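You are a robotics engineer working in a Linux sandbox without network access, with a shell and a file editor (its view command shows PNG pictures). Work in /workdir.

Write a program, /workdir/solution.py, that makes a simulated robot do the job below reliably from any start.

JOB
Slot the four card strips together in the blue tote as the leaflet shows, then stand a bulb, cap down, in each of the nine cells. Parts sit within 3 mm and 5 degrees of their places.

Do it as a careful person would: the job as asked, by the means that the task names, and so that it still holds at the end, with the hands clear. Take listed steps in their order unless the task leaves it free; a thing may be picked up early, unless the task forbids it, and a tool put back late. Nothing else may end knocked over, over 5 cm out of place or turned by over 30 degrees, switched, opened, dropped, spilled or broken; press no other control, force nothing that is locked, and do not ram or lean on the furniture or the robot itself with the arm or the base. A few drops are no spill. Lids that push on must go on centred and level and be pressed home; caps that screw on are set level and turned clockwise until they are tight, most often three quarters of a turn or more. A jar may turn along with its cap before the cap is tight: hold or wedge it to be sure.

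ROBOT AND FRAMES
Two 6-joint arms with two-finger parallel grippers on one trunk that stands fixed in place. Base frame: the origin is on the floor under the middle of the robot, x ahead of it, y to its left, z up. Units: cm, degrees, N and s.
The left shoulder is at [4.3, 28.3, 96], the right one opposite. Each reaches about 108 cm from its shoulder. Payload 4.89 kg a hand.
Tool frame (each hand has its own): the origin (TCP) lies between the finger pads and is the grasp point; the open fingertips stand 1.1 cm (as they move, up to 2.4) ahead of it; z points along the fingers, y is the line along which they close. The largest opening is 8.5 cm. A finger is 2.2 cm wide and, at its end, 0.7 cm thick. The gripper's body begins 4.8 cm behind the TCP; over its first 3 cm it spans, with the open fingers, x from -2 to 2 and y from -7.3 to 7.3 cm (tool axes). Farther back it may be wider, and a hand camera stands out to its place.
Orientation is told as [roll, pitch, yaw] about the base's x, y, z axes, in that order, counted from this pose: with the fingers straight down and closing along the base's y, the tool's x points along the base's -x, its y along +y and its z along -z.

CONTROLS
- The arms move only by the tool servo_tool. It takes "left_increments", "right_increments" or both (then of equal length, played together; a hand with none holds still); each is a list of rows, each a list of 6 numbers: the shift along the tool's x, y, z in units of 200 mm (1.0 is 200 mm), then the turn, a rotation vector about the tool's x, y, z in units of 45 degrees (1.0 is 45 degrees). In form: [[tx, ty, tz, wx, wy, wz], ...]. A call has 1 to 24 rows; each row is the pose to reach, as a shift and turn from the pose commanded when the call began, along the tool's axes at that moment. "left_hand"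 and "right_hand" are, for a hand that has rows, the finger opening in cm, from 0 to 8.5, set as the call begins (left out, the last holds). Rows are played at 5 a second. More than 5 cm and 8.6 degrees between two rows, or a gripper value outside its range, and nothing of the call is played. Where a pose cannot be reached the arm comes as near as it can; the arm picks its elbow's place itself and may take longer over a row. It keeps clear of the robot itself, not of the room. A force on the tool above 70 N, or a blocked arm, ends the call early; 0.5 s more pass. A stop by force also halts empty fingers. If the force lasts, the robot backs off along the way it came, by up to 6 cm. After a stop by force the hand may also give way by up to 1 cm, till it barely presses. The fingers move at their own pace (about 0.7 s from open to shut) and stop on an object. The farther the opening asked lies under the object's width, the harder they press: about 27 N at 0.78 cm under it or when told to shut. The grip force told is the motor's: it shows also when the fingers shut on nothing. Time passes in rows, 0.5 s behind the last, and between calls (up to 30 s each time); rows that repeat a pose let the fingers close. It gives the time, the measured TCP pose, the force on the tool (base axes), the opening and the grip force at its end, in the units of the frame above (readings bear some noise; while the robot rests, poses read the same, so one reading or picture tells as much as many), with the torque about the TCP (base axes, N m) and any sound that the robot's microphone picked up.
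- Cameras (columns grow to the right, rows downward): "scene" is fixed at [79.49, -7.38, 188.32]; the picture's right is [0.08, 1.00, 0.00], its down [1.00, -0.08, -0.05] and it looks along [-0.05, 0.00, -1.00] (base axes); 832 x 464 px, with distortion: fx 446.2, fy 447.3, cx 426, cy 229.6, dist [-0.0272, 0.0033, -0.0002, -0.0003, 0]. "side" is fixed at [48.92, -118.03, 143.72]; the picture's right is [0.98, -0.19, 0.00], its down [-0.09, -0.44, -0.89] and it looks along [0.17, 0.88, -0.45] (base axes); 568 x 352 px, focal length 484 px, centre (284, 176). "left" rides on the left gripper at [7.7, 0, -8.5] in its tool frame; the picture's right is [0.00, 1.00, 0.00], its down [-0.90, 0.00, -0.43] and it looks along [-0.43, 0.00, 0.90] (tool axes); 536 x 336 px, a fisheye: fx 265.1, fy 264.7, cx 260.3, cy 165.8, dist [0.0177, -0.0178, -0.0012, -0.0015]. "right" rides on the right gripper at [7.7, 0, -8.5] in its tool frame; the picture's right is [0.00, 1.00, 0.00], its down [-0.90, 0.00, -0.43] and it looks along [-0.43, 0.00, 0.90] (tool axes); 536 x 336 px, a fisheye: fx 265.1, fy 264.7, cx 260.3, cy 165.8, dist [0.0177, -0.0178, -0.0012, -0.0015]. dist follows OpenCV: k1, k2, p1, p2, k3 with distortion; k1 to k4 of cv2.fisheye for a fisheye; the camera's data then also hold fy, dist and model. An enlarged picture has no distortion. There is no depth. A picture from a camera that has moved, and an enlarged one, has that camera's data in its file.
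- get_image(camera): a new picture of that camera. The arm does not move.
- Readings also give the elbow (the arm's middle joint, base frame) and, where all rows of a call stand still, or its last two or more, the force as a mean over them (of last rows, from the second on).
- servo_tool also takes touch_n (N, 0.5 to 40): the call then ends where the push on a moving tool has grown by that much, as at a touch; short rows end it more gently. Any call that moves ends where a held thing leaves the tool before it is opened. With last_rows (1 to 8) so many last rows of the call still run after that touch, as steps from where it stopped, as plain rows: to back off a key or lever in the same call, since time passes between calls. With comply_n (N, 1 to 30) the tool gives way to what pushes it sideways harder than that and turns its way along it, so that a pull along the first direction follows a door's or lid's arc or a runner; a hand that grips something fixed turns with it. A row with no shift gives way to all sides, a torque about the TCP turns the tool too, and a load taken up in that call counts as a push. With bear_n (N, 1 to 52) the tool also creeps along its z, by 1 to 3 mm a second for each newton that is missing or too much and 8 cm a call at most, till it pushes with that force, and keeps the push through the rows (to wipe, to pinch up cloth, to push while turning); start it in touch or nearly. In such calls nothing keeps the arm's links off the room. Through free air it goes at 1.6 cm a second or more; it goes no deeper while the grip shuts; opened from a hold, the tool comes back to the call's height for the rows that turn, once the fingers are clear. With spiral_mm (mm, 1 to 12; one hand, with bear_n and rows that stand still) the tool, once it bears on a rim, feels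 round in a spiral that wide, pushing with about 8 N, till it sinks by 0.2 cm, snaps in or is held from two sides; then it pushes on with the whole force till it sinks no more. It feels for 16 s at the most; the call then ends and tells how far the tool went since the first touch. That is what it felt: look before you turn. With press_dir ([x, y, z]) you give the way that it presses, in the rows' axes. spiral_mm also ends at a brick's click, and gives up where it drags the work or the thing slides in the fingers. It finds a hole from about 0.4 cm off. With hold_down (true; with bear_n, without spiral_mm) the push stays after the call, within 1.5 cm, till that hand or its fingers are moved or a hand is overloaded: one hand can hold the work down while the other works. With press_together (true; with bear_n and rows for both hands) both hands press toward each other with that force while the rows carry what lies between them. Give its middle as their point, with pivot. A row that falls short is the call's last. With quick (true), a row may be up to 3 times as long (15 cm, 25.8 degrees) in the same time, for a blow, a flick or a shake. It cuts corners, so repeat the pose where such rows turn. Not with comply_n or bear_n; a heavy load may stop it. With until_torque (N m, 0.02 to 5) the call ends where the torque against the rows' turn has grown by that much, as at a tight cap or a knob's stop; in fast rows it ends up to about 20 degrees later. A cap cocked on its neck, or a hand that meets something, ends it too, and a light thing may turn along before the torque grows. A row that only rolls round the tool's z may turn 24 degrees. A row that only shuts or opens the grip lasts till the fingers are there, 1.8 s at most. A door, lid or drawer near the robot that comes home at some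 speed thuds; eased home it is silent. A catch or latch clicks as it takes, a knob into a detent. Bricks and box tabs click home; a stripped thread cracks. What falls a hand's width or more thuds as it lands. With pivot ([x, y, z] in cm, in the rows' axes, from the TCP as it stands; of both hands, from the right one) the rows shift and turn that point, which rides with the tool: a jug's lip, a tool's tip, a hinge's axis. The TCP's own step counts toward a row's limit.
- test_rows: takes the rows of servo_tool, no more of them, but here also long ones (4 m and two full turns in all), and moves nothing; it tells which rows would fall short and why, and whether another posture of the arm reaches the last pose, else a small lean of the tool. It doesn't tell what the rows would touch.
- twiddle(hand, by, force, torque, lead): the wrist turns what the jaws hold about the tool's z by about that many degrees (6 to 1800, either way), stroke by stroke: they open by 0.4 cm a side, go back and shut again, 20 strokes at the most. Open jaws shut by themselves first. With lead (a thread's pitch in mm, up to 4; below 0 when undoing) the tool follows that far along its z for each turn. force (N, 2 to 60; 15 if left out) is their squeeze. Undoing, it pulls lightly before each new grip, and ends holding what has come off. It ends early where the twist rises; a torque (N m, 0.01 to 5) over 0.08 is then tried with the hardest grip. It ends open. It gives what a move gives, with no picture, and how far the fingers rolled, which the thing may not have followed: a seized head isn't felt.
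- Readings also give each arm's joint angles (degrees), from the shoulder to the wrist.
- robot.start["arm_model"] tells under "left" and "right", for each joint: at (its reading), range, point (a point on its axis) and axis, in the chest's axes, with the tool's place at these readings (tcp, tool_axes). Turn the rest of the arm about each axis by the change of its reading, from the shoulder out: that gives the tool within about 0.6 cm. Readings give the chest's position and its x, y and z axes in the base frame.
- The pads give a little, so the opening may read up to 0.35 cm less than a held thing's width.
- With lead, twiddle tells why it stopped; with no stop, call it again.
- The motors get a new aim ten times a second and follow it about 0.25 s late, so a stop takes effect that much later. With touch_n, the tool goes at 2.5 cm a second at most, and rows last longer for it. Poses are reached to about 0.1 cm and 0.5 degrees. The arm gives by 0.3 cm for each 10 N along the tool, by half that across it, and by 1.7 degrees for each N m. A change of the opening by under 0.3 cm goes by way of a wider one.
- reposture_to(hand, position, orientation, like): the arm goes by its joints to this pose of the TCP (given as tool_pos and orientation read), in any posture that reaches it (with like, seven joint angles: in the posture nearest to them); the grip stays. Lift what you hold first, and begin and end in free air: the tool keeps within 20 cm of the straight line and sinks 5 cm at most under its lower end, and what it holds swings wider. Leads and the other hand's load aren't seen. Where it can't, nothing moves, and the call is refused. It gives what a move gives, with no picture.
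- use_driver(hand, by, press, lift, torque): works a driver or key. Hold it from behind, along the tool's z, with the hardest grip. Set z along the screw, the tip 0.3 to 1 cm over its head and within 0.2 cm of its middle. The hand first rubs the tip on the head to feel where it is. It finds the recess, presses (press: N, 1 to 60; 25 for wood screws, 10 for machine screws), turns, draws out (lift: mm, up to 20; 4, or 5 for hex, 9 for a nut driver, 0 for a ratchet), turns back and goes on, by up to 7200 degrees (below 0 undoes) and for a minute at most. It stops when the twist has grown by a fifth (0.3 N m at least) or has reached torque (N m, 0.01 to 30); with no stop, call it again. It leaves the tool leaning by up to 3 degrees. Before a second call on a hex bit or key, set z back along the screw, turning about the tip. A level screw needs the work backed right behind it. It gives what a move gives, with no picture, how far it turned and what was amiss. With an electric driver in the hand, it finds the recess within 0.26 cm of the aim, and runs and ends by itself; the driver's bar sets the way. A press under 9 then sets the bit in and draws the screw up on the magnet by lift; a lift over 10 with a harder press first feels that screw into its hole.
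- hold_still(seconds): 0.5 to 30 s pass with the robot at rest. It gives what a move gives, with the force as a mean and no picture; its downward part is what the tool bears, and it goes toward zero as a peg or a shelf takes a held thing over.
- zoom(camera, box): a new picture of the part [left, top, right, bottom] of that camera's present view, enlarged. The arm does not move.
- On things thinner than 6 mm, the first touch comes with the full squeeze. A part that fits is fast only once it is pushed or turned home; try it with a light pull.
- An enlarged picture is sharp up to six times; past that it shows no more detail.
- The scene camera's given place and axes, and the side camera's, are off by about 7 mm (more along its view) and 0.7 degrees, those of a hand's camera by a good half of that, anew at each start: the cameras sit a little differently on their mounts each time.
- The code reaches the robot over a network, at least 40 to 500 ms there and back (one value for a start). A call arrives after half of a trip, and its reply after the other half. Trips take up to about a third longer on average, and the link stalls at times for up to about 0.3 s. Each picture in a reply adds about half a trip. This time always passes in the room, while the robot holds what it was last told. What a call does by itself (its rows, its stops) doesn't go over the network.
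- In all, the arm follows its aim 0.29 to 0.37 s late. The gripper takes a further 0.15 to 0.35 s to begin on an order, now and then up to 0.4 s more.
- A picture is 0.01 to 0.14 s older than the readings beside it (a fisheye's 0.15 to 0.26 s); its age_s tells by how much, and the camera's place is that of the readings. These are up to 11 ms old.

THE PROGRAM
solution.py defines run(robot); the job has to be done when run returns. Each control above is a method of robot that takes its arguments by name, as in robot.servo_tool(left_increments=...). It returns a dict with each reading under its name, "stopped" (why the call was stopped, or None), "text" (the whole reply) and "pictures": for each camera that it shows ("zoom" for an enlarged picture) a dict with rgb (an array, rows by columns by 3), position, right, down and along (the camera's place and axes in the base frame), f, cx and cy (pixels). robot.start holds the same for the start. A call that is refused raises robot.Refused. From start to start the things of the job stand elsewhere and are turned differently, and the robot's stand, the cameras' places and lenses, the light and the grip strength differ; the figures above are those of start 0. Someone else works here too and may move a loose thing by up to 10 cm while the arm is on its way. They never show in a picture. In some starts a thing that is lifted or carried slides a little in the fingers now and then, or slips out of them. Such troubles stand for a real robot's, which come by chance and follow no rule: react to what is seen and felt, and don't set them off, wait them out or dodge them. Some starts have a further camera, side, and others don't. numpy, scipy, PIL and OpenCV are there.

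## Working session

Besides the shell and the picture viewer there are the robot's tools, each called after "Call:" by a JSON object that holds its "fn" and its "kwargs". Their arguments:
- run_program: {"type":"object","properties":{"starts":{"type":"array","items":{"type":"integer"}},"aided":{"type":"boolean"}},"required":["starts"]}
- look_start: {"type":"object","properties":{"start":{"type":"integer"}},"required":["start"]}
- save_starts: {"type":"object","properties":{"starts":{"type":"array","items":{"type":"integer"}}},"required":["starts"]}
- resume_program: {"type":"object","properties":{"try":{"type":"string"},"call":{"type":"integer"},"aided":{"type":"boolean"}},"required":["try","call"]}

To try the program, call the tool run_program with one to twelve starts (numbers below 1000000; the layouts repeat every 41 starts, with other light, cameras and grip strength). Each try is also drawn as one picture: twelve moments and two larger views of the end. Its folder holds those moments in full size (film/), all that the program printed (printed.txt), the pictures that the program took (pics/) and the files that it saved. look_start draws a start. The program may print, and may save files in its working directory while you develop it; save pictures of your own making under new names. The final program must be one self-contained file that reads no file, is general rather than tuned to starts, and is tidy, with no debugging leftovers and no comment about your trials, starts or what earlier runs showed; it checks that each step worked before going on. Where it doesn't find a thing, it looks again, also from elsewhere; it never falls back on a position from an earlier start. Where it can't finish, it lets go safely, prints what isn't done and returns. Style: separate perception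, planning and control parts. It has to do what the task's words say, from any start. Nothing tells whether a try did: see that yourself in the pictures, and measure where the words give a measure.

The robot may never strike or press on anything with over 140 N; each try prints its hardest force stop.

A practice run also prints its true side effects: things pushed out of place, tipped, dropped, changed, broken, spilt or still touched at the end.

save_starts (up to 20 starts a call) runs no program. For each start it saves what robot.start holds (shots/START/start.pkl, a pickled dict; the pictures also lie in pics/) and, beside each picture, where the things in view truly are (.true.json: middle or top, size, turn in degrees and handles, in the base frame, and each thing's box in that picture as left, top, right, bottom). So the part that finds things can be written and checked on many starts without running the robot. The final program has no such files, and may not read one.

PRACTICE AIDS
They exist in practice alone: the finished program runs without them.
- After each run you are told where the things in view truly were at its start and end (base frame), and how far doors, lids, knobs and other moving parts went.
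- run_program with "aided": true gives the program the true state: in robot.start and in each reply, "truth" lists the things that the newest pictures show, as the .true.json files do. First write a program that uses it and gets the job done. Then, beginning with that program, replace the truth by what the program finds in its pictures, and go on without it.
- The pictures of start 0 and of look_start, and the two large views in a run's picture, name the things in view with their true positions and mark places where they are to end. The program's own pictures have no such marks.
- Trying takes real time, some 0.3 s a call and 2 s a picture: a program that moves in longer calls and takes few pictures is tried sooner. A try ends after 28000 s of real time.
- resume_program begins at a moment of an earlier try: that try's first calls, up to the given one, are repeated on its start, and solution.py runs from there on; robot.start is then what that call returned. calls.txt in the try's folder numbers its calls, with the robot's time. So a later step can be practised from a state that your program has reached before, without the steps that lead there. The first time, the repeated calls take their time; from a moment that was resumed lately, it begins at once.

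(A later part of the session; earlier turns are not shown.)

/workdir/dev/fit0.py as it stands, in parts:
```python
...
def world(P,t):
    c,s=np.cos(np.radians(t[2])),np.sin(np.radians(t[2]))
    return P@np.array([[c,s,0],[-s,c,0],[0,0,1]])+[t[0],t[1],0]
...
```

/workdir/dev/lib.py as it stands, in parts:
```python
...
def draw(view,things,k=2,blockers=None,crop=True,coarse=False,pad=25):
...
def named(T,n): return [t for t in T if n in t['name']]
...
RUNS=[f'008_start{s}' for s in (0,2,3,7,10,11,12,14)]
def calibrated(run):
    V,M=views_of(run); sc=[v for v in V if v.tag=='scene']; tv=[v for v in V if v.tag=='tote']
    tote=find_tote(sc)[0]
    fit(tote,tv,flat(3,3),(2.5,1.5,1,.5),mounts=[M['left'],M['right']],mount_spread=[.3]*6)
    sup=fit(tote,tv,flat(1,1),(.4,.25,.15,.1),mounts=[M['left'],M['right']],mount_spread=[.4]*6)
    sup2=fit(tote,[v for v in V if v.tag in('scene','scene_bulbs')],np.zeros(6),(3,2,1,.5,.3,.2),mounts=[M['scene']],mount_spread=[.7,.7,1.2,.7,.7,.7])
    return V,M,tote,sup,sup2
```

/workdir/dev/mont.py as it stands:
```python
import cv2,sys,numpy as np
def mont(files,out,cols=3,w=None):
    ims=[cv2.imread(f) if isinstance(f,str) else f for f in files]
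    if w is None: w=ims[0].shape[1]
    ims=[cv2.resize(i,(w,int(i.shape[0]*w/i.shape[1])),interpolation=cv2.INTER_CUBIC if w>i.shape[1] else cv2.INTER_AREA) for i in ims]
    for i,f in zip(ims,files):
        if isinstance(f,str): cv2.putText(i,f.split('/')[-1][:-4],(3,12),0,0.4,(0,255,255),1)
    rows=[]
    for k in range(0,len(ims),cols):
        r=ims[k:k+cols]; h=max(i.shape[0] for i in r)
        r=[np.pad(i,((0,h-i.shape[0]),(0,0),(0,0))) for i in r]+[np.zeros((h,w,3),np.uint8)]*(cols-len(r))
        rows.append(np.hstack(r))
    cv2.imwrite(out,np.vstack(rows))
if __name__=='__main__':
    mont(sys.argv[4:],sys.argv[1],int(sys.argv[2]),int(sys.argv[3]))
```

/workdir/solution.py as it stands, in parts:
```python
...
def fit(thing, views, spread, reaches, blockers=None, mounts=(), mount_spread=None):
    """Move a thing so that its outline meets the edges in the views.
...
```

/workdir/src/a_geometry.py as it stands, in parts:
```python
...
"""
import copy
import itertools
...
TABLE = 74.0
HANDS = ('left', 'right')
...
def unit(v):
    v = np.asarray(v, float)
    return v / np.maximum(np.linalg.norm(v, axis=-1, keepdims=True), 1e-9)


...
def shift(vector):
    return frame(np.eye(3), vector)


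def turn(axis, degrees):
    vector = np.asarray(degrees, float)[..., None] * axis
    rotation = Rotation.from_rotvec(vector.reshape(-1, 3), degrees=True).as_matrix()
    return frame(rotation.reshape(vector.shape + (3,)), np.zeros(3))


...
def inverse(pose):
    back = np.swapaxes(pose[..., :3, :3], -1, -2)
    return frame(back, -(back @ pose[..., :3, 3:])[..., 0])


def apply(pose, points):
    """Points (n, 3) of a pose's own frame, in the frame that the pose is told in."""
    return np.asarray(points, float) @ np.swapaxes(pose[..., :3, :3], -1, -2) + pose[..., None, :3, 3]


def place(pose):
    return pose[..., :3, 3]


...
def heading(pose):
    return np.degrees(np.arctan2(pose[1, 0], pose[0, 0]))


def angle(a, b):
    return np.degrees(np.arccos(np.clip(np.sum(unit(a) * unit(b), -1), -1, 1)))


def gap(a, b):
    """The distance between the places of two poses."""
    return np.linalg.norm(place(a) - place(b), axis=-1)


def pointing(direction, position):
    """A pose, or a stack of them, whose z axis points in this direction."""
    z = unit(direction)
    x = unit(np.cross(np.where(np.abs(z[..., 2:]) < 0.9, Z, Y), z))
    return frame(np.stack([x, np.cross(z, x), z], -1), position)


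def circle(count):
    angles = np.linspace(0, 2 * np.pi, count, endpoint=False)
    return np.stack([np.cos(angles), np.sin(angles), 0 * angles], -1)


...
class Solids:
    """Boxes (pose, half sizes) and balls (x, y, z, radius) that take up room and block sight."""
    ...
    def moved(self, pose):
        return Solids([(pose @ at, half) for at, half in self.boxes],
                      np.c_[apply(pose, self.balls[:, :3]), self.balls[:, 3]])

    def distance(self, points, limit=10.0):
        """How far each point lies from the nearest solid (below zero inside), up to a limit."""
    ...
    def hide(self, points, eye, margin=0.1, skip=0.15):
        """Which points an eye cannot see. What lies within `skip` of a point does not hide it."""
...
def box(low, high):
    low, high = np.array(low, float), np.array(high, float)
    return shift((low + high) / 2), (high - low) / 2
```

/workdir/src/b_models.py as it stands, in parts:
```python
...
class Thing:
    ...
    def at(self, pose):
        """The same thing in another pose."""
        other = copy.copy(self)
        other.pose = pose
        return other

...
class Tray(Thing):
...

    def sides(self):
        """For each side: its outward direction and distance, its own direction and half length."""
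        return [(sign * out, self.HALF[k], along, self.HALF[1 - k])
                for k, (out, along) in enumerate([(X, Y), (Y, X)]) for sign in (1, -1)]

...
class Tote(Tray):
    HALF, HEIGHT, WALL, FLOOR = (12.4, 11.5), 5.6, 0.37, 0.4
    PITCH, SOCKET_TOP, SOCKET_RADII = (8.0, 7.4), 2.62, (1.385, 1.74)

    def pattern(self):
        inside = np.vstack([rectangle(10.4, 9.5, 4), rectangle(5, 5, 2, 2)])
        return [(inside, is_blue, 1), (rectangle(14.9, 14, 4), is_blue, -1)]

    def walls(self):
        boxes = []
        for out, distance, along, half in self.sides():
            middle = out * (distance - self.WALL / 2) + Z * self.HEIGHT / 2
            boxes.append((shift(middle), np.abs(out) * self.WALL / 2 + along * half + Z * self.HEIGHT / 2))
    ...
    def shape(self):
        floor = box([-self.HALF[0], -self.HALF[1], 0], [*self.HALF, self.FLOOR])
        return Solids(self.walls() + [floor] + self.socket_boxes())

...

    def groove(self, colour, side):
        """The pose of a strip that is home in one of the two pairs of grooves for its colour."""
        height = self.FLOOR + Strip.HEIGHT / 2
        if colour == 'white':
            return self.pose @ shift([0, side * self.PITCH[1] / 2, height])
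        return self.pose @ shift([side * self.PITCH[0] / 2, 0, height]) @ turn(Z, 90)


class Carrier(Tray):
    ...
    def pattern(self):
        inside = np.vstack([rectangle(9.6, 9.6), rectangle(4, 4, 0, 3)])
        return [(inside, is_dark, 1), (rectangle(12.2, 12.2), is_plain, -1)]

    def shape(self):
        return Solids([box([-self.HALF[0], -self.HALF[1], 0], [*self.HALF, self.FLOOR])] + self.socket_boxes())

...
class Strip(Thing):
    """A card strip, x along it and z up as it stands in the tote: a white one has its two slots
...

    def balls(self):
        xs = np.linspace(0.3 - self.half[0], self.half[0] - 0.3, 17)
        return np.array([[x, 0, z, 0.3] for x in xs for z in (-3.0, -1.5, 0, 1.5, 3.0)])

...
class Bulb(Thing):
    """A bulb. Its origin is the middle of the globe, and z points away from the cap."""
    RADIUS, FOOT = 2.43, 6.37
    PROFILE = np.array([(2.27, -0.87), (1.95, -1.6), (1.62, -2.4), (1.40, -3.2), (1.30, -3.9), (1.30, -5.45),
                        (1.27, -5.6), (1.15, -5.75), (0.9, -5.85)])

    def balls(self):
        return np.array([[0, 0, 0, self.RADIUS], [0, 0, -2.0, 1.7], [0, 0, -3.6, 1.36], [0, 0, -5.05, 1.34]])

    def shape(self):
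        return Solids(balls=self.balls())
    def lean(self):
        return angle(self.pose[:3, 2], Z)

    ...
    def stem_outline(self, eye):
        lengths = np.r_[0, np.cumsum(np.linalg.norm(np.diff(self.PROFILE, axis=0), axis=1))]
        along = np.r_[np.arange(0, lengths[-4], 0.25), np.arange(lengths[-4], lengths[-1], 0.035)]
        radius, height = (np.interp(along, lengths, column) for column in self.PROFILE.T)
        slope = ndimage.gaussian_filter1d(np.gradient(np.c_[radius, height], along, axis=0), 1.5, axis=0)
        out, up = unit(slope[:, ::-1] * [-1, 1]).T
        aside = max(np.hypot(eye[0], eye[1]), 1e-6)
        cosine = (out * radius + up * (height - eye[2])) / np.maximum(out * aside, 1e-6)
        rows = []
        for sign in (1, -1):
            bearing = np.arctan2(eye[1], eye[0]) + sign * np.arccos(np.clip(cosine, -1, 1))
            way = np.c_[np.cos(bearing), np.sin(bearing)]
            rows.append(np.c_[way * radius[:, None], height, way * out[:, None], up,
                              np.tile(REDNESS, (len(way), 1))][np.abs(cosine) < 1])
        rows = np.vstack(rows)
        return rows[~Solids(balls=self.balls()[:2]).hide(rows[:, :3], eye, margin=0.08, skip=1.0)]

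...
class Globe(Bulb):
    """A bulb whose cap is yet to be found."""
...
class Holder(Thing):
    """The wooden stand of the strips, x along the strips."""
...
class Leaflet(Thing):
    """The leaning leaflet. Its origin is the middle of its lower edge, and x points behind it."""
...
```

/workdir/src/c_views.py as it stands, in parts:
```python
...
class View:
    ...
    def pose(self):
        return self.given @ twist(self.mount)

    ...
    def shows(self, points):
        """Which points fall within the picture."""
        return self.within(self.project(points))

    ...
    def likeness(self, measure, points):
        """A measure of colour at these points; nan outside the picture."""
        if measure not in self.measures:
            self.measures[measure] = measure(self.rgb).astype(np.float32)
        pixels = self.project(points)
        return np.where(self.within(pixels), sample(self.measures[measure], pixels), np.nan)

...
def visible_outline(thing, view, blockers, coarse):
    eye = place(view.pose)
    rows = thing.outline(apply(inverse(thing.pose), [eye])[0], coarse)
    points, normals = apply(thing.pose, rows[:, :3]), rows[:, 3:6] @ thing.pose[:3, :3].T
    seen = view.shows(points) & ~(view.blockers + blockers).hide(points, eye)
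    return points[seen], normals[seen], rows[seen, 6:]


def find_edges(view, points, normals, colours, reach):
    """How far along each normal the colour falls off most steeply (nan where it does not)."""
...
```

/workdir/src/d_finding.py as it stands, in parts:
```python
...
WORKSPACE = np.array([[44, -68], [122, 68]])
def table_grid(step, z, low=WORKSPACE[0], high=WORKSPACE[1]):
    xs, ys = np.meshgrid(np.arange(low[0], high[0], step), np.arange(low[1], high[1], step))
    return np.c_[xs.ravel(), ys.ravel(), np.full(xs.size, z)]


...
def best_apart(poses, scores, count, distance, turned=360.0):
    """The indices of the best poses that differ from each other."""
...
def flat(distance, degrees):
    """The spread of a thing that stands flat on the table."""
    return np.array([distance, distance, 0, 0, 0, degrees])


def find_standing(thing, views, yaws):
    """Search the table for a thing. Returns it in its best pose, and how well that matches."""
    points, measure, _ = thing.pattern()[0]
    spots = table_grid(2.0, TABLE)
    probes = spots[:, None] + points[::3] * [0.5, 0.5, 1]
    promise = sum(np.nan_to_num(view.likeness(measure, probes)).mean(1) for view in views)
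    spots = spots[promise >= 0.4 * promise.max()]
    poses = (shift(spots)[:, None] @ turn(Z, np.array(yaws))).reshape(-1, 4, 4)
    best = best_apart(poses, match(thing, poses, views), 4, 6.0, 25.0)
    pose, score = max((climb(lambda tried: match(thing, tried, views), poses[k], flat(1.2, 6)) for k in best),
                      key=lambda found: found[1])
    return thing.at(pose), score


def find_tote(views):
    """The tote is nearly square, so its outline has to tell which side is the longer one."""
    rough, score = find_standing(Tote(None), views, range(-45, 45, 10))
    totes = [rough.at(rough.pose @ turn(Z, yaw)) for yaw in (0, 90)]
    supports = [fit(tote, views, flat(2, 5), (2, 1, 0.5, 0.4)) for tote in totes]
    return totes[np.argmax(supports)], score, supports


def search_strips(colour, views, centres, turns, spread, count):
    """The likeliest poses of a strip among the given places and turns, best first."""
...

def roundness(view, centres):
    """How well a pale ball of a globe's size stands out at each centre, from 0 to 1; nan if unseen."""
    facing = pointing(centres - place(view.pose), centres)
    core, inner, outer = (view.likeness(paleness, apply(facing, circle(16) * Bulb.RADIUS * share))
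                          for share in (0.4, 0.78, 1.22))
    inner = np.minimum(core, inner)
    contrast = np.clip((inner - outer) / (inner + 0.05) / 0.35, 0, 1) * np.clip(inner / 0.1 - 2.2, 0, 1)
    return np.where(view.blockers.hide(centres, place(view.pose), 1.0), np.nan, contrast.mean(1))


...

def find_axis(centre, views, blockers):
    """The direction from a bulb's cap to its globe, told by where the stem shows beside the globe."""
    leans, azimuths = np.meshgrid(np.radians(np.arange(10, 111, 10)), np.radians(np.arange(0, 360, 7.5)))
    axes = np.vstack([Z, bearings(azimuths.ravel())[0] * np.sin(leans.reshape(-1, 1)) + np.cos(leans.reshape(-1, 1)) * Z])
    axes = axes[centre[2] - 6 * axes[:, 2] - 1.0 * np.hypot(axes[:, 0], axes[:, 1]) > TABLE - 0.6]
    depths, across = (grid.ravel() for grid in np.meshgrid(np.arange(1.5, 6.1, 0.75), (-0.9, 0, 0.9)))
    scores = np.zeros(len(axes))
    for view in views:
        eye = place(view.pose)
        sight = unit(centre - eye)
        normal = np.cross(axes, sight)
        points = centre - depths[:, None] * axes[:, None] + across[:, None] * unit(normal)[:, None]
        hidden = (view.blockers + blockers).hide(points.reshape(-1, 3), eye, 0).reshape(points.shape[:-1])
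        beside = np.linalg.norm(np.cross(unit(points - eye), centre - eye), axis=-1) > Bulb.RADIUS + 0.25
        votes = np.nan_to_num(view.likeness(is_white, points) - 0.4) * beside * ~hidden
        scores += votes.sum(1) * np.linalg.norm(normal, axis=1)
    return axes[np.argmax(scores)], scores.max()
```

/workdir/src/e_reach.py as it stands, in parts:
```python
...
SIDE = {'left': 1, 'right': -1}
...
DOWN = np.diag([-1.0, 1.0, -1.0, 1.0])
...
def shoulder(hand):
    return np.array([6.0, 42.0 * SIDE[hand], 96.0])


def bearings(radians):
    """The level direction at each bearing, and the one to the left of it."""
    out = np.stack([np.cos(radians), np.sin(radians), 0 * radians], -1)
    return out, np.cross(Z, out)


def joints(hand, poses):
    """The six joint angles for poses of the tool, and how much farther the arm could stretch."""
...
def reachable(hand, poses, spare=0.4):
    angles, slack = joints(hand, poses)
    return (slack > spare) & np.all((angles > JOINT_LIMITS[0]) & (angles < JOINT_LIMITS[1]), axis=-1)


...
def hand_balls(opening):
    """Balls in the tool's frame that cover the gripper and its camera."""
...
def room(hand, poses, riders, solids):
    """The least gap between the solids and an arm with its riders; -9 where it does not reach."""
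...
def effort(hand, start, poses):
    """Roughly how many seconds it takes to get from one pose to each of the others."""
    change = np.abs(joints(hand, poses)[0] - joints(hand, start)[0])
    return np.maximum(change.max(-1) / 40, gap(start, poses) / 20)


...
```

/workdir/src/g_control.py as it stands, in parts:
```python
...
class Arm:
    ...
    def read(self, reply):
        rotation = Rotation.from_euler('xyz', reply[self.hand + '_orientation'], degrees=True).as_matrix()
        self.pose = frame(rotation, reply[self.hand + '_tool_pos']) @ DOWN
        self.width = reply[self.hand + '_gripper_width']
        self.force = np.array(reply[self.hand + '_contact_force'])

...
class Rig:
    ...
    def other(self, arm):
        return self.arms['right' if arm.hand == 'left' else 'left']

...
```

```bash
cd /workdir && python3 - <<'EOF'
p='/workdir/src/d_finding.py'; s=open(p).read()
old=s[s.index("def roundness(view"):s.index("def find_axis")]
s=s.replace(old,'''def roundness(view, centres, count):
    """How well a pale ball of a globe's size stands out at each centre, from 0 to 1; nan if unseen."""
    facing = pointing(centres - place(view.pose), centres)
    core, inner, outer = (view.likeness(paleness, apply(facing, circle(count) * Bulb.RADIUS * share))
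                          for share in (0.4, 0.78, 1.22))
    inner = np.minimum(core, inner)
    return np.mean(np.clip((inner - outer) / (inner + 0.05) / 0.35, 0, 1) * np.clip(inner / 0.1 - 2.2, 0, 1), axis=1)


def search_globes(views, low, high, blockers):
    """The centres of globes between two corners of the table, the surest first."""
    centres = np.vstack([table_grid(0.45, TABLE + z, low, high) for z in (2.45, 3.2, 4.2, 5.3, 6.37, 6.97)])
    pale = np.array([view.likeness(paleness, centres) for view in views])
    centres = centres[np.sum(pale > 0.28, axis=0) >= np.maximum(0.5 * np.sum(~np.isnan(pale), axis=0), 1)]
    centres = centres[blockers.distance(centres, 2.0) > 1.2]
    if len(centres):
        centres = centres[np.any([roundness(view, centres, 4) > 0.65 for view in views], axis=0)]
    if not len(centres):
        return []
    scores = np.array([np.where((view.blockers + blockers).hide(centres, place(view.pose), 0.7), np.nan,
                                roundness(view, centres, 16)) for view in views])
    counts = np.sum(~np.isnan(scores), axis=0) + 0.5
    found, free = [], np.ones(len(centres), bool)
    while True:
        totals = free * (np.nansum(scores, axis=0) + 0.15) / counts
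        best = np.argmax(totals)
        if totals[best] < 0.62:
            return found
        found.append(centres[best])
        free &= np.linalg.norm(centres - centres[best], axis=1) > 4.2
        for view, row in zip(views, scores):
            eye = place(view.pose)
            if row[best] > 0.4:
                row[np.linalg.norm(np.cross(centres - eye, unit(centres[best] - eye)), axis=1) < 1.5] *= 0.3


''')
open(p,'w').write(s)
EOF
cat > dev/t_prof.py <<'EOF'
exec(open('/workdir/dev/lib.py').read())
res=[];ims=[];rad=[]
for run in RUNS:
    V,M,tote,_,_=calibrated(run); off=place(tote.pose)[:2]-named(V[0].truth,'tote')[0]['centre'][:2]
    bv=[v for v in V if v.tag=='bulb']
    for pair in (bv[:2],bv[2:]):
        T=named(pair[0].truth,'pearl'); v=pair[0]; c=apply(v.pose,[unit([0,-.12,1])*22])[0]
        t=min(T,key=lambda t:np.linalg.norm(t['centre']-c))
        if np.linalg.norm(t['centre']-c)>1: continue
        f=search_globes(pair,c[:2]-5,c[:2]+5,Solids()); 
        if not f: print('none',t); continue
        g=Globe(shift(min(f,key=lambda p:np.linalg.norm(p-c)))); fit(g,pair,[1,1,1,0,0,0],(.6,.3,.15,.1))
        ax=find_axis(place(g.pose),pair,Solids())[0] if t['tilt']>5 else Z
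        b=Bulb(pointing(ax,place(g.pose))); k=5*(t['tilt']>5); sup=fit(b,pair,[.3,.3,.3,k,k,0],(.6,.3,.2,.1,.1))
        print(run[4:],t['tilt'],round(b.lean(),1),round(sup,2),place(b.pose)-1.97*b.pose[:3,2]-t['centre']-np.r_[off,0],round(place(b.pose)[2],2))
        for v in pair:
            p,n,cc=visible_outline(b,v,Solids(),False); o=find_edges(v,p,n,cc,.3); q=apply(inverse(b.pose),p)
            res+=[(a[2],x,t['tilt']>5) for a,x in zip(q,o) if not np.isnan(x)]
        if len(ims)<12: ims.append(draw(pair[0],[b],5,pad=8))
res=np.array(res)
for lo,hi in zip([1,-.9,-1.3,-1.7,-2.1,-2.5,-2.9,-3.3,-3.7,-4.1,-4.5,-5,-5.45,-5.6,-5.75][1:],[3,-.9,-1.3,-1.7,-2.1,-2.5,-2.9,-3.3,-3.7,-4.1,-4.5,-5,-5.45,-5.6]):
    m=(res[:,0]>lo)&(res[:,0]<=hi); print(lo,hi,[np.round(np.percentile(res[m&(res[:,2]==k),1],[25,50,75]),2) if (m&(res[:,2]==k)).any() else '' for k in(0,1)])
mont(ims,'/workdir/view/m.png',6,280)
EOF
python3 dev/t_prof.py
```

```text
start0 0 0.0 0.96 [-0.02  0.03 -0.05] 80.32
start0 0 0.0 0.9 [ 0.04  0.07 -0.05] 80.32
start2 79 73.7 0.83 [-0.05  0.   -0.16] 76.39
start3 79 78.5 0.82 [0.02 0.03 0.07] 76.46
start3 0 0.0 0.82 [0.   0.07 0.03] 80.4
start7 79 77.1 0.84 [ 0.06 -0.01 -0.  ] 76.44
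start7 0 0.0 0.81 [ 0.07  0.12 -0.09] 80.28
start10 85 81.5 0.77 [ 0.06 -0.03 -0.11] 76.48
start10 78 66.9 0.76 [ 0.12 -0.06 -0.3 ] 76.47
start11 79 78.1 0.9 [ 0.02  0.09 -0.05] 76.36
start11 0 0.0 0.98 [-0.08  0.09 -0.05] 80.32
start12 0 0.0 0.99 [-0.   -0.07 -0.09] 80.28
start12 0 0.0 0.88 [-0.01 -0.06 -0.06] 80.31
-0.9 3 [array([-0.05, -0.03, -0.01]), array([-0.05, -0.02, -0.01])]
-1.3 -0.9 [array([-0.06, -0.05, -0.03]), array([-0.07, -0.03, -0.02])]
-1.7 -1.3 [array([-0.07, -0.05, -0.02]), array([-0.05, -0.01,  0.  ])]
-2.1 -1.7 [array([-0.09, -0.05, -0.01]), array([-0.05, -0.01,  0.01])]
-2.5 -2.1 ['', array([-0.08, -0.03, -0.01])]
-2.9 -2.5 ['', array([-0.09, -0.05, -0.03])]
-3.3 -2.9 ['', array([-0.08, -0.03, -0.  ])]
-3.7 -3.3 ['', array([-0.07, -0.02,  0.  ])]
-4.1 -3.7 ['', array([-0.11, -0.04, -0.01])]
-4.5 -4.1 [array([-0.11, -0.08, -0.05]), array([-0.19, -0.11, -0.03])]
-5 -4.5 [array([-0.21, -0.14, -0.05]), array([-0.18, -0.09, -0.01])]
-5.45 -5 [array([-0.12, -0.04, -0.01]), array([-0.2 , -0.09, -0.  ])]
-5.6 -5.45 [array([-0.07, -0.03, -0.01]), array([-0.16, -0.06,  0.01])]
-5.75 -5.6 ['', array([-0.1 , -0.03,  0.02])]
```

View /workdir/view/m.png

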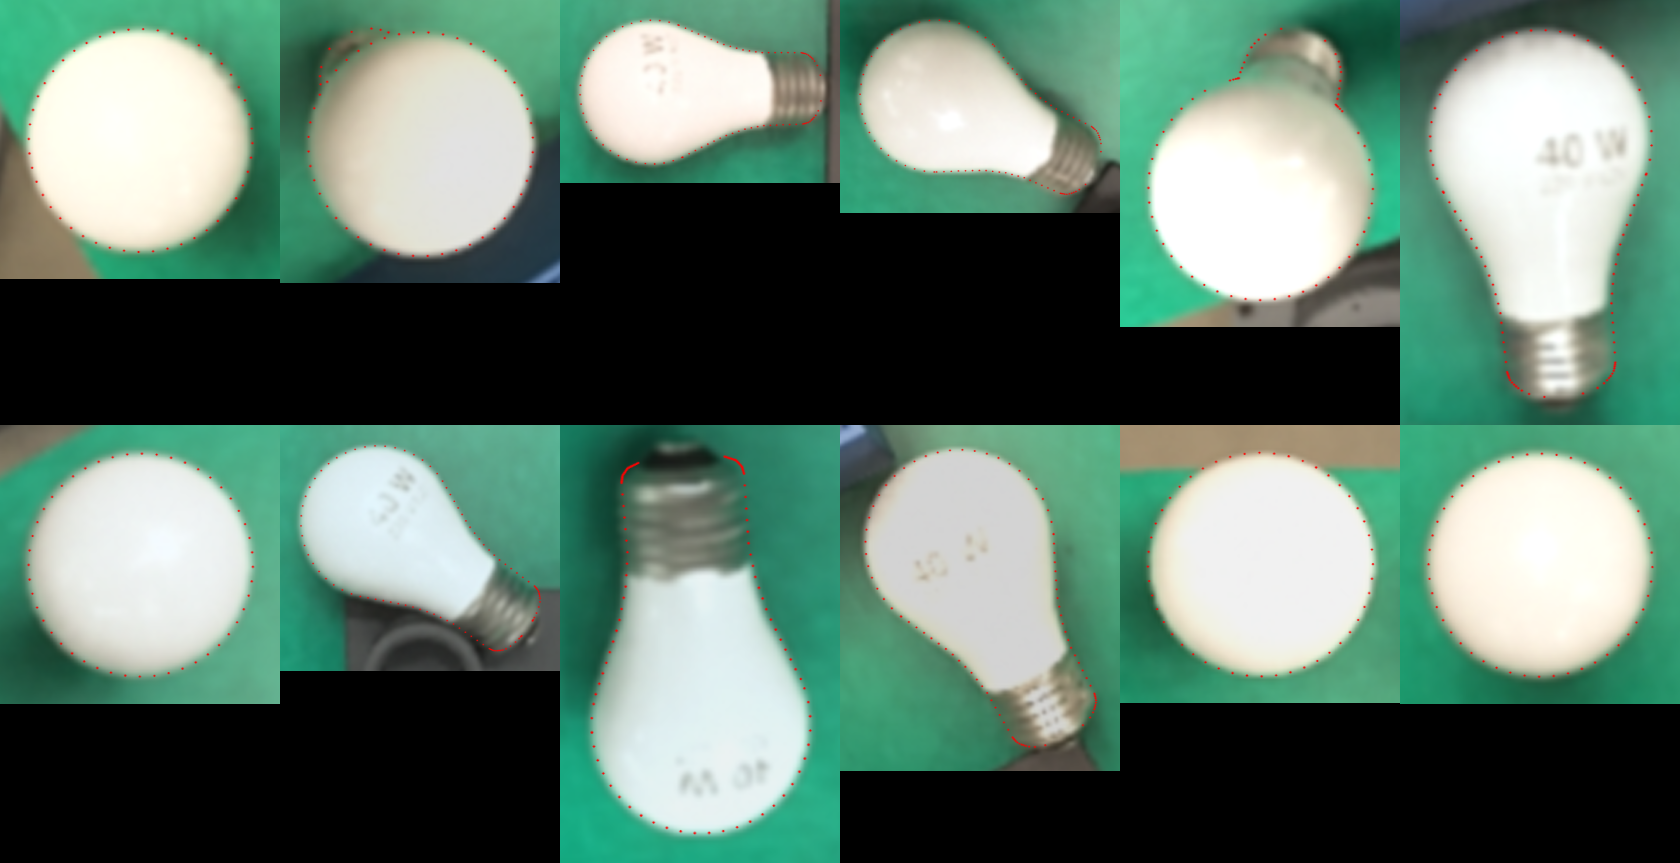

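```bash
cd /workdir && python3 - <<'EOF'
p='/workdir/src/b_models.py'; s=open(p).read()
old=s[s.index("    RADIUS, FOOT = 2.43"):s.index("    def balls(self):\n        return np.array([[0, 0, 0, self.RADIUS]")]
s=s.replace(old,'''    RADIUS, FOOT = 2.41, 6.35
    PROFILE = np.array([(2.24, -0.87), (1.93, -1.6), (1.59, -2.4), (1.37, -3.2), (1.26, -3.9), (1.22, -5.3),
                        (1.18, -5.45), (1.06, -5.6), (0.85, -5.7)])

''')
s=s.replace('''        return np.array([[0, 0, 0, self.RADIUS], [0, 0, -2.0, 1.7], [0, 0, -3.6, 1.36], [0, 0, -5.05, 1.34]])''','''        return np.array([[0, 0, 0, self.RADIUS], [0, 0, -2.0, 1.7], [0, 0, -3.6, 1.34], [0, 0, -5.05, 1.3]])''')
s=s.replace("np.arange(lengths[-4], lengths[-1], 0.035)","np.arange(lengths[-4], lengths[-1], 0.07)")
s=s.replace('''    def sides(self):
        """For each side''','''    def covers(self, point):
        return np.all(np.abs(apply(inverse(self.pose), [point])[0, :2]) < self.HALF)

    def sides(self):
        """For each side''')
s=s.replace('''    def groove(self, colour, side):
        """The pose of a strip that is home in one of the two pairs of grooves for its colour."""
''','''    def groove(self, key):
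        """The pose of a strip that is home in one of the two pairs of grooves for its colour."""
        colour, side = key
''')
s=s.replace('''    PITCH, SOCKET_TOP, SOCKET_RADII = (8.0, 7.4), 2.62, (1.385, 1.74)
''','''    PITCH, SOCKET_TOP, SOCKET_RADII = (8.0, 7.4), 2.62, (1.385, 1.74)
    GROOVES = list(itertools.product(('white', 'brown'), (-1, 1)))
''')
open(p,'w').write(s)

p='/workdir/src/d_finding.py'; s=open(p).read()
s=s[:s.index("def find_axis")]
s=s.replace('''def find_tote(views):
    """The tote is nearly square, so its outline has to tell which side is the longer one."""
    rough, score = find_standing(Tote(None), views, range(-45, 45, 10))
    totes = [rough.at(rough.pose @ turn(Z, yaw)) for yaw in (0, 90)]
    supports = [fit(tote, views, flat(2, 5), (2, 1, 0.5, 0.4)) for tote in totes]
    return totes[np.argmax(supports)], score, supports
''','''def find_tote(views):
    """The tote is nearly square, so its outline has to tell which side is the longer one."""
    rough = find_standing(Tote(None), views, range(-45, 45, 10))
    if rough is None:
        return None
    totes = [rough.at(rough.pose @ turn(Z, yaw)) for yaw in (0, 90)]
    supports = [fit(tote, views, flat(2, 5), (2, 1, 0.5, 0.5)) for tote in totes]
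    return totes[np.argmax(supports)]
''')
s=s.replace('''    """Search the table for a thing. Returns it in its best pose, and how well that matches."""''','''    """Search the table for a thing. Returns it in its likeliest pose, or None."""''')
s=s.replace('''    return thing.at(pose), score
''','''    return thing.at(pose) if score > 0.42 else None
''')
s+='''def find_axis(centre, views, others):
    """The direction from a bulb's cap to its globe: the stem shows there, and the cap rests on something."""
    leans, azimuths = (np.radians(grid.reshape(-1, 1)) for grid in np.meshgrid(np.arange(0, 160, 4.0), np.arange(0, 360, 6.0)))
    axes = bearings(azimuths[:, 0])[0] * np.sin(leans) + np.cos(leans) * Z
    stem = Bulb(None).balls()[1:]
    gaps = (others.distance(centre + stem[:, 2:3] * axes[:, None], 4.0) - stem[:, 3]).min(1)
    likely = np.argsort(np.abs(gaps))[:700]
    axes, scores = axes[likely], -3 * np.abs(gaps[likely]) * len(views)
    depths, across = (grid.reshape(-1, 1) for grid in np.meshgrid(np.arange(1.5, 5.3, 0.75), (-0.9, 0, 0.9)))
    for view in views:
        eye = place(view.pose)
        normal = np.cross(axes, unit(centre - eye))
        points = centre - depths * axes[:, None] + across * unit(normal)[:, None]
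        hidden = (view.blockers + others).hide(points.reshape(-1, 3), eye, 0, 0.8).reshape(points.shape[:-1])
        beside = np.linalg.norm(np.cross(unit(points - eye), centre - eye), axis=-1) > Bulb.RADIUS + 0.25
        votes = np.nan_to_num(view.likeness(is_white, points) - 0.4) * beside * ~hidden
        scores += votes.sum(1) * np.linalg.norm(normal, axis=1)
    return axes[np.argmax(scores)]


def showing(views, point):
    """The views that have a point in sight."""
    return [view for view in views if view.shows(point) and not view.blockers.hide(point[None], place(view.pose))[0]]


def upright_bulb(centre, world):
    """The bulb, if a globe at this place stands on its cap in a socket or freely; else None."""
    for tray in filter(None, (world.tote, world.carrier)):
        for cell in tray.CELLS:
            seat = place(tray.seat(cell))
            if np.linalg.norm((centre - seat)[:2]) < 0.6 and abs(centre[2] - seat[2]) < 0.4:
                return Bulb(pointing(centre - seat + Z * Bulb.FOOT, [*centre[:2], seat[2]]))
    floor = TABLE + (Carrier.FLOOR if world.carrier and world.carrier.covers(centre) else 0)
    props = sum((thing.solids() for thing in (world.tote, world.holder, *world.strips) if thing), Solids())
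    if abs(centre[2] - floor - Bulb.FOOT) < 0.65 and props.distance(centre[None])[0] > Bulb.RADIUS + 0.15:
        return Bulb(shift([*centre[:2], floor + Bulb.FOOT]))
    return None


def find_bulbs(views, world, low=WORKSPACE[0], high=WORKSPACE[1]):
    """The bulbs between two corners of the table, loose or in the tote."""
    fixed = world.solids(bulbs=False)
    globes = [Globe(shift(centre)) for centre in search_globes(views, low, high, world.leaflet_solids())]
    bulbs = []
    for globe in globes:
        others = fixed + Solids(balls=[[*place(other.pose), Bulb.RADIUS] for other in globes if other is not globe])
        seen = showing(views, place(globe.pose))
        if fit(globe, seen, [1, 1, 1, 0, 0, 0], (0.8, 0.4, 0.2, 0.15), others) < 0.5:
            continue
        bulb = upright_bulb(place(globe.pose), world)
        if bulb is None:
            bulb = Bulb(pointing(find_axis(place(globe.pose), seen, others), place(globe.pose)))
            fit(bulb, seen, [0.1, 0.1, 0.1, 1, 5, 0], (0.5, 0.3, 0.15), others)
        sights = np.array([place(view.pose) - place(bulb.pose) for view in seen])
        bulb.sure = angle(sights[:, None], sights).max() > 14 or np.linalg.norm(sights, axis=1).min() < 34
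        bulbs.append(bulb)
    return bulbs


def colour_share(strip, views, blockers):
    """How much of what shows of a strip has the colour of its kind."""
    inside, measure, _ = strip.pattern()[0]
    points = apply(strip.pose, np.vstack([inside, np.outer(np.linspace(-10, 10, 8), X) + Z * strip.half[2]]))
    found = np.concatenate([view.likeness(measure, points[~(view.blockers + blockers).hide(points, place(view.pose))])
                            for view in views])
    return np.nanmean(found) if np.any(~np.isnan(found)) else 0.0


def find_racked_strips(colour, count, views, world):
    """The strips of one colour that stand in the holder."""
    middle = place(world.holder.pose)[:2]
    centres = table_grid(0.7, TABLE + Holder.FLOOR + Strip.HEIGHT / 2, middle - 11, middle + 11)
    turns = turn(Z, heading(world.holder.pose) + np.arange(-20, 21, 4))
    strips = []
    for strip, score in search_strips(colour, views, centres, turns, flat(0.5, 2), 5):
        if len(strips) < count and score > 0.25 and all(gap(strip.pose, other.pose) > 3 for other in strips):
            strips.append(strip)
    return strips


def refit_held(thing, tool, views, blockers):
    """Fit a held thing, which may have slid or swung between the pads. Returns it and its support."""
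    spread = [1, 0.05, 1.5, 0.7, 6, 0.5] if isinstance(thing, Strip) else [0.7, 0.1, 1, 2, 10, 0]
    pad = tool @ shift(Z)
    best, most = thing, 0.0
    for swing in (0, 10, -10, 22, -22, 38, -38):
        tried = thing.at(pad @ turn(Y, swing) @ inverse(pad) @ thing.pose)
        support = fit(tried, views, spread, (1.2, 0.7, 0.4, 0.25, 0.15, 0.1), blockers)
        if support > most + 0.03:
            best, most = tried, support
        if most > 0.72:
            break
    return best, most


'''
open(p,'w').write(s)
EOF
cat > src/f_plans.py <<'EOF'
# ======================================================================================
# Planning: the world, and how to take things and put them
# ======================================================================================

class World:
    """What is known of the things on the table."""

    def __init__(self):
        self.tote = self.carrier = self.holder = self.leaflet = None
        self.strips, self.bulbs = [], []
        self.grooves, self.cells = set(), set()
        self.spots = np.zeros((0, 3))
        self.surveyed = False

    def leaflet_solids(self):
        return self.leaflet.solids() if self.leaflet else Solids()

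    def solids(self, without=None, bulbs=True):
        things = [self.tote, self.carrier, self.holder, self.leaflet] + self.strips
        things += [Strip(key[0], self.tote.groove(key)) for key in self.grooves]
        if bulbs:
            things += self.bulbs + [Bulb(self.tote.seat(cell)) for cell in self.cells]
        table = Solids([box([42, -150, 60], [200, 150, TABLE])])
        return sum((thing.solids() for thing in things if thing and thing is not without), table)

    def obstacles(self, without=None):
        """Until all things are found, a layer as high as any of them covers the table."""
        layer = [] if self.surveyed else [box([42, -150, TABLE], [200, 150, TABLE + 9.5])]
        return self.solids(without) + Solids(layer)

    def open_grooves(self):
        """The grooves whose turn it is: the white strips go in before the brown ones."""
        left = [key for key in Tote.GROOVES if key not in self.grooves]
        return [key for key in left if key[0] == left[0][0]]

    def open_cells(self):
        """The empty cells, the farthest first, so that a leaning hand passes over empty ones."""
        return sorted((cell for cell in Tote.CELLS if cell not in self.cells),
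                      key=lambda cell: -np.linalg.norm(place(self.tote.seat(cell)) - shoulder('right')))

    def free_spots(self, hand, near, without=None):
        """Clear places on the table within easy reach, the nearest first."""
        reach = np.linalg.norm((self.spots - shoulder(hand))[:, :2], axis=1)
        solids = self.solids(without)
        clear = np.min([Solids(solids.boxes[1:], solids.balls).distance(self.spots + Z * z) for z in (1, 6)], axis=0)
        cost = np.linalg.norm(self.spots - near, axis=1) / 10 - 1.5 * clear + np.abs(reach - 70) / 8
        good = np.flatnonzero((clear > 7) & (reach > 50) & (reach < 86))
        return self.spots[good][best_apart(shift(self.spots[good]), -cost[good], 5, 9.0)]


Take = collections.namedtuple('Take', 'hand thing grasp opening')
Put = collections.namedtuple('Put', 'kind key poses')

BACK_OFF = 8.0
BULB_GRIP, BULB_OPENING, BULB_RELEASE, BULB_AHEAD = 3.8, 6.5, 5.25, 1.25
STRIP_OPENING, STRIP_RELEASE = 3.0, 1.8


def load_balls(load):
    return Solids(balls=load.balls()).moved(load.pose).balls


def backed(poses, distance):
    return poses @ shift(-distance * Z)


def lifted(poses, distance):
    return shift(distance * Z) @ poses


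def take_room(hand, tools, opening, solids, lift):
    """The least room for open fingers that come up to each pose along their axis and then lift."""
    steps = np.stack([backed(tools, distance) for distance in (0, 1.5, 3.5, BACK_OFF)])
    gaps = room(hand, steps, hand_balls(opening), solids)
    gaps[-1] -= 1.0
    return np.where(reachable(hand, lifted(tools, lift), 0.2), gaps.min(0), -9.0)


def put_room(hand, tools, opening, solids, rise):
    """The least room for fingers that come straight down to each pose, open, and draw back."""
    steps = np.stack([tools, lifted(tools, 1.2), lifted(tools, 3), lifted(tools, rise), backed(tools, 1.2), backed(tools, 4)])
    return room(hand, steps, hand_balls(opening), solids).min(0)


# ---- strips

def top_grasps(strip, leans, offsets=(0.0,)):
    """Tool poses in a strip's frame that pinch its top edge, leaning along the strip."""
    return np.array([shift([offset, 0, strip.half[2] - 0.9]) @ turn(Y, lean) @ turn(Z, yaw) @ DOWN
                     for offset in offsets for lean in leans for yaw in (0, 180)])


def insertion(strip, groove, end):
    """The poses by which a strip enters its grooves, from hovering to home.

    It has hardly any play along its length. So one corner goes in first, well short of its wall,
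    and is then laid against the wall, which leaves all the play to the other corner."""
    corner = np.array([end * strip.half[0], 0, -strip.half[2]])
    rim = Tote.HEIGHT - Tote.FLOOR
    steps = [(-0.25, rim + 2.4, 5), (-0.25, rim - 1.2, 5), (0.13, rim - 1.2, 5), (0.22, rim - 1.2, 0),
             (0.04, rim - 1.5, 0), (0.04, 0, 0)]
    return np.array([groove @ shift(corner + [end * out, 0, up]) @ turn(Y, end * pitch) @ shift(-corner)
                     for out, up, pitch in steps])


def plan_strip_put(hand, load, start, world):
    """The best way into an open groove for a held strip, and its cost; or None."""
    puts = [Put('groove', key, insertion(load, world.tote.groove(key) @ turn(Z, flip), end))
            for key in world.open_grooves() if key[0] == load.colour for flip in (0, 180) for end in (-1, 1)]
    if not puts:
        return None
    tools = np.array([put.poses for put in puts]) @ inverse(load.pose)
    gaps = room(hand, np.concatenate([tools, backed(tools[:, -1:], 4)], axis=1), hand_balls(STRIP_RELEASE), world.solids())
    reach = np.array([np.linalg.norm(place(put.poses[-1]) - shoulder(hand)) for put in puts])
    costs = (0.1 * effort(hand, start, tools[:, 0]) - 0.1 * reach + angle(-tools[:, -1, :3, 2], Z) / 25
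             + np.maximum(2 - joints(hand, tools)[1].min(1), 0))
    costs[gaps.min(1) < 0.25] = np.inf
    return (puts[np.argmin(costs)], costs.min()) if np.isfinite(costs.min()) else None


def plan_strip_take(strips, starts, world):
    """The best way to take one of the strips such that the same hand can put it in; or None."""
    options = []
    for leans, offsets in (((0, 10, -10), (0,)), ((20, -20, 30, -30, 40, -40), (0,)), ((0, 15, -15, 30, -30), (-1.5, 1.5, -7, 7))):
        for strip, hand in itertools.product(strips, HANDS):
            grasps = top_grasps(strip, leans, offsets)
            tools = strip.pose @ grasps
            gaps = take_room(hand, tools, STRIP_OPENING, world.solids(), 6.0)
            for k in np.flatnonzero(gaps > 0.25):
                put = plan_strip_put(hand, strip.at(inverse(grasps[k])), tools[k], world)
                if put:
                    cost = put[1] + 0.1 * effort(hand, starts[hand], tools[k]) + 0.02 * gap(strip.pose, world.tote.pose)
                    cost += np.maximum(2 - joints(hand, tools[k])[1], 0) - 0.03 * SIDE[hand] * place(strip.pose)[1]
                    options.append((cost, Take(hand, strip, grasps[k], STRIP_OPENING)))
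        if options:
            return min(options, key=lambda option: option[0])[1]
    return None


# ---- bulbs

def globe_grasp(lean):
    """The tool's pose in a bulb's frame; it leans about the line along which the fingers close."""
    return turn(Y, lean) @ DOWN @ shift(-BULB_AHEAD * Z)


def bulb_targets(kind, hand, near, world, without):
    """For each place of this kind, its key and the poses that a bulb may have there."""
    if kind == 'cell':
        yaws = np.add.outer([0, 90, 180, 270], [33, 38, 43, 47, 52, 57]).ravel()
        return [(cell, world.tote.seat(cell) @ turn(Z, yaws)) for cell in world.open_cells()]
    spots = world.free_spots(hand, near, without)
    if kind == 'stand':
        return [(None, shift(spot + Z * Bulb.FOOT) @ turn(Z, np.arange(0, 360, 20))) for spot in spots]
    targets = []
    for spot in spots:
        outward = np.degrees(np.arctan2(*(spot - shoulder(hand))[1::-1])) - 12 * SIDE[hand]
        targets.append((None, (shift(spot + Z * Bulb.RADIUS) @ turn(Z, outward + np.array([-20, 0, 20]))[:, None]
                               @ turn(Y, -78) @ turn(Z, np.array([0, 180]))).reshape(-1, 4, 4)))
    return targets


def plan_bulb_put(kind, hand, load, start, world, without=None, only=None):
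    """The best way to put a held bulb in a cell, or to stand or lay it on the table; or None."""
    solids, rise = world.solids(without), 9.5 if kind == 'cell' else 4.0
    for key, poses in bulb_targets(kind, hand, place(start), world, without):
        if only in (None, key):
            tools = poses @ inverse(load.pose)
            gaps = put_room(hand, tools, BULB_RELEASE if kind == 'cell' else BULB_OPENING, solids, rise)
            costs = 0.1 * effort(hand, start, tools) - 6 * np.minimum(gaps, 0.3 if kind == 'cell' else 1.5)
            costs += np.maximum(1.5 - joints(hand, lifted(tools, rise))[1], 0)
            costs[gaps < (0.0 if kind == 'cell' else 0.8)] = np.inf
            if np.isfinite(costs.min()):
                best = poses[np.argmin(costs)]
                return Put(kind, key, np.stack([lifted(best, rise), best]))
    return None


BULB_LEANS = {'cell': (0, 10, 20, 30, 38), 'stand': (0, 15, 30, 40, 48, 54, 59, 64, 70), 'lay': (80, 65, 95, 50, 110, 125)}


def plan_bulb_take(bulb, kind, starts, world, least_room):
    """The best way to take a bulb such that the same hand can put it in a place of this kind; or None."""
    solids = world.solids(bulb)
    poses = bulb.pose @ turn(Z, np.arange(0, 360, 10))
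    hands = sorted(HANDS, key=lambda hand: np.linalg.norm(place(bulb.pose) - shoulder(hand)) + 12 * SIDE[hand])
    for size, hand in itertools.product(BULB_LEANS[kind], hands):
        options = []
        for lean, opening in itertools.product({size, -size}, (BULB_OPENING, 5.7)):
            tools = poses @ globe_grasp(lean)
            gaps = take_room(hand, tools, opening, solids, 3.0)
            costs = 0.1 * effort(hand, starts[hand], tools) - np.minimum(gaps, 1.5) + 2 * np.abs(tools[:, 2, 1]) - opening
            costs[gaps < least_room] = np.inf
            k = np.argmin(costs)
            if np.isfinite(costs[k]):
                options.append((costs[k], tools[k], Take(hand, bulb.at(poses[k]), globe_grasp(lean), opening)))
        for _, tool, take in sorted(options, key=lambda option: option[0]):
            if plan_bulb_put(kind, hand, bulb.at(inverse(take.grasp)), tool, world, bulb):
                return take
    return None


EOF
sed -i 's/^import copy$/import collections\nimport copy/' src/a_geometry.py
cat > dev/t_bulbs.py <<'EOF'
exec(open('/workdir/dev/lib.py').read())
for run in RUNS:
    V,M,tote,_,_=calibrated(run); T=V[0].truth; w=World(); w.tote=tote
    bv=[v for v in V if v.tag in('scene','bulbs')]
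    w.leaflet=find_standing(Leaflet(None),[V[0]],range(-60,61,10))
    w.carrier=find_standing(Carrier(None),[V[0]],range(-45,45,10)); fit(w.carrier,bv,flat(1,5),(1.5,1,.5,.3,.2))
    off=place(tote.pose)[:2]-named(T,'tote')[0]['centre'][:2]; t0=time.time()
    B=find_bulbs(bv,w); print(run,len(B),round(time.time()-t0,1))
    for b in B:
        mid=place(b.pose)-1.97*b.pose[:3,2]; t=min(named(T,'pearl'),key=lambda t:np.linalg.norm(t['centre']-mid)); e=mid-t['centre']-np.r_[off,0]
        if np.abs(e).max()>.2 or t['tilt']>2 or b.lean()>1.5 or not b.sure: print('    ',t['centre'],t['tilt'],round(b.lean(),1),e,b.sure)
EOF
sed -i 's/tote=find_tote(sc)\[0\]/tote=find_tote(sc)/' dev/lib.py; python3 dev/t_bulbs.py
```

```text
008_start0 9 4.5
008_start2 9 5.1
     [67.3, -20.2, 76.0] 79 76.1 [-0.05 -0.12 -0.07] True
008_start3 9 4.9
     [72.2, -46.3, 76.0] 79 75.9 [ 0.12 -0.06 -0.07] True
008_start7 9 5.9
     [86.4, -4.4, 76.0] 79 76.0 [ 0.01 -0.06  0.04] True
008_start10 9 5.6
     [74.6, -13.5, 76.3] 85 103.8 [-0.06 -0.09  0.68] True
     [98.8, -20.0, 76.0] 78 76.3 [-0.04  0.06  0.09] True
008_start11 9 4.1
     [88.1, -15.5, 76.0] 79 75.9 [ 0.05 -0.08  0.18] True
008_start12 9 4.5
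     [68.8, -47.1, 78.4] 0 0.0 [ 0.08 -0.3  -0.02] True
008_start14 9 5.4
     [83.9, -20.5, 76.0] 78 76.1 [ 0.08 -0.02 -0.1 ] True
     [50.4, -11.1, 78.4] 0 56.0 [ 0.02 -2.19 -1.34] True
```

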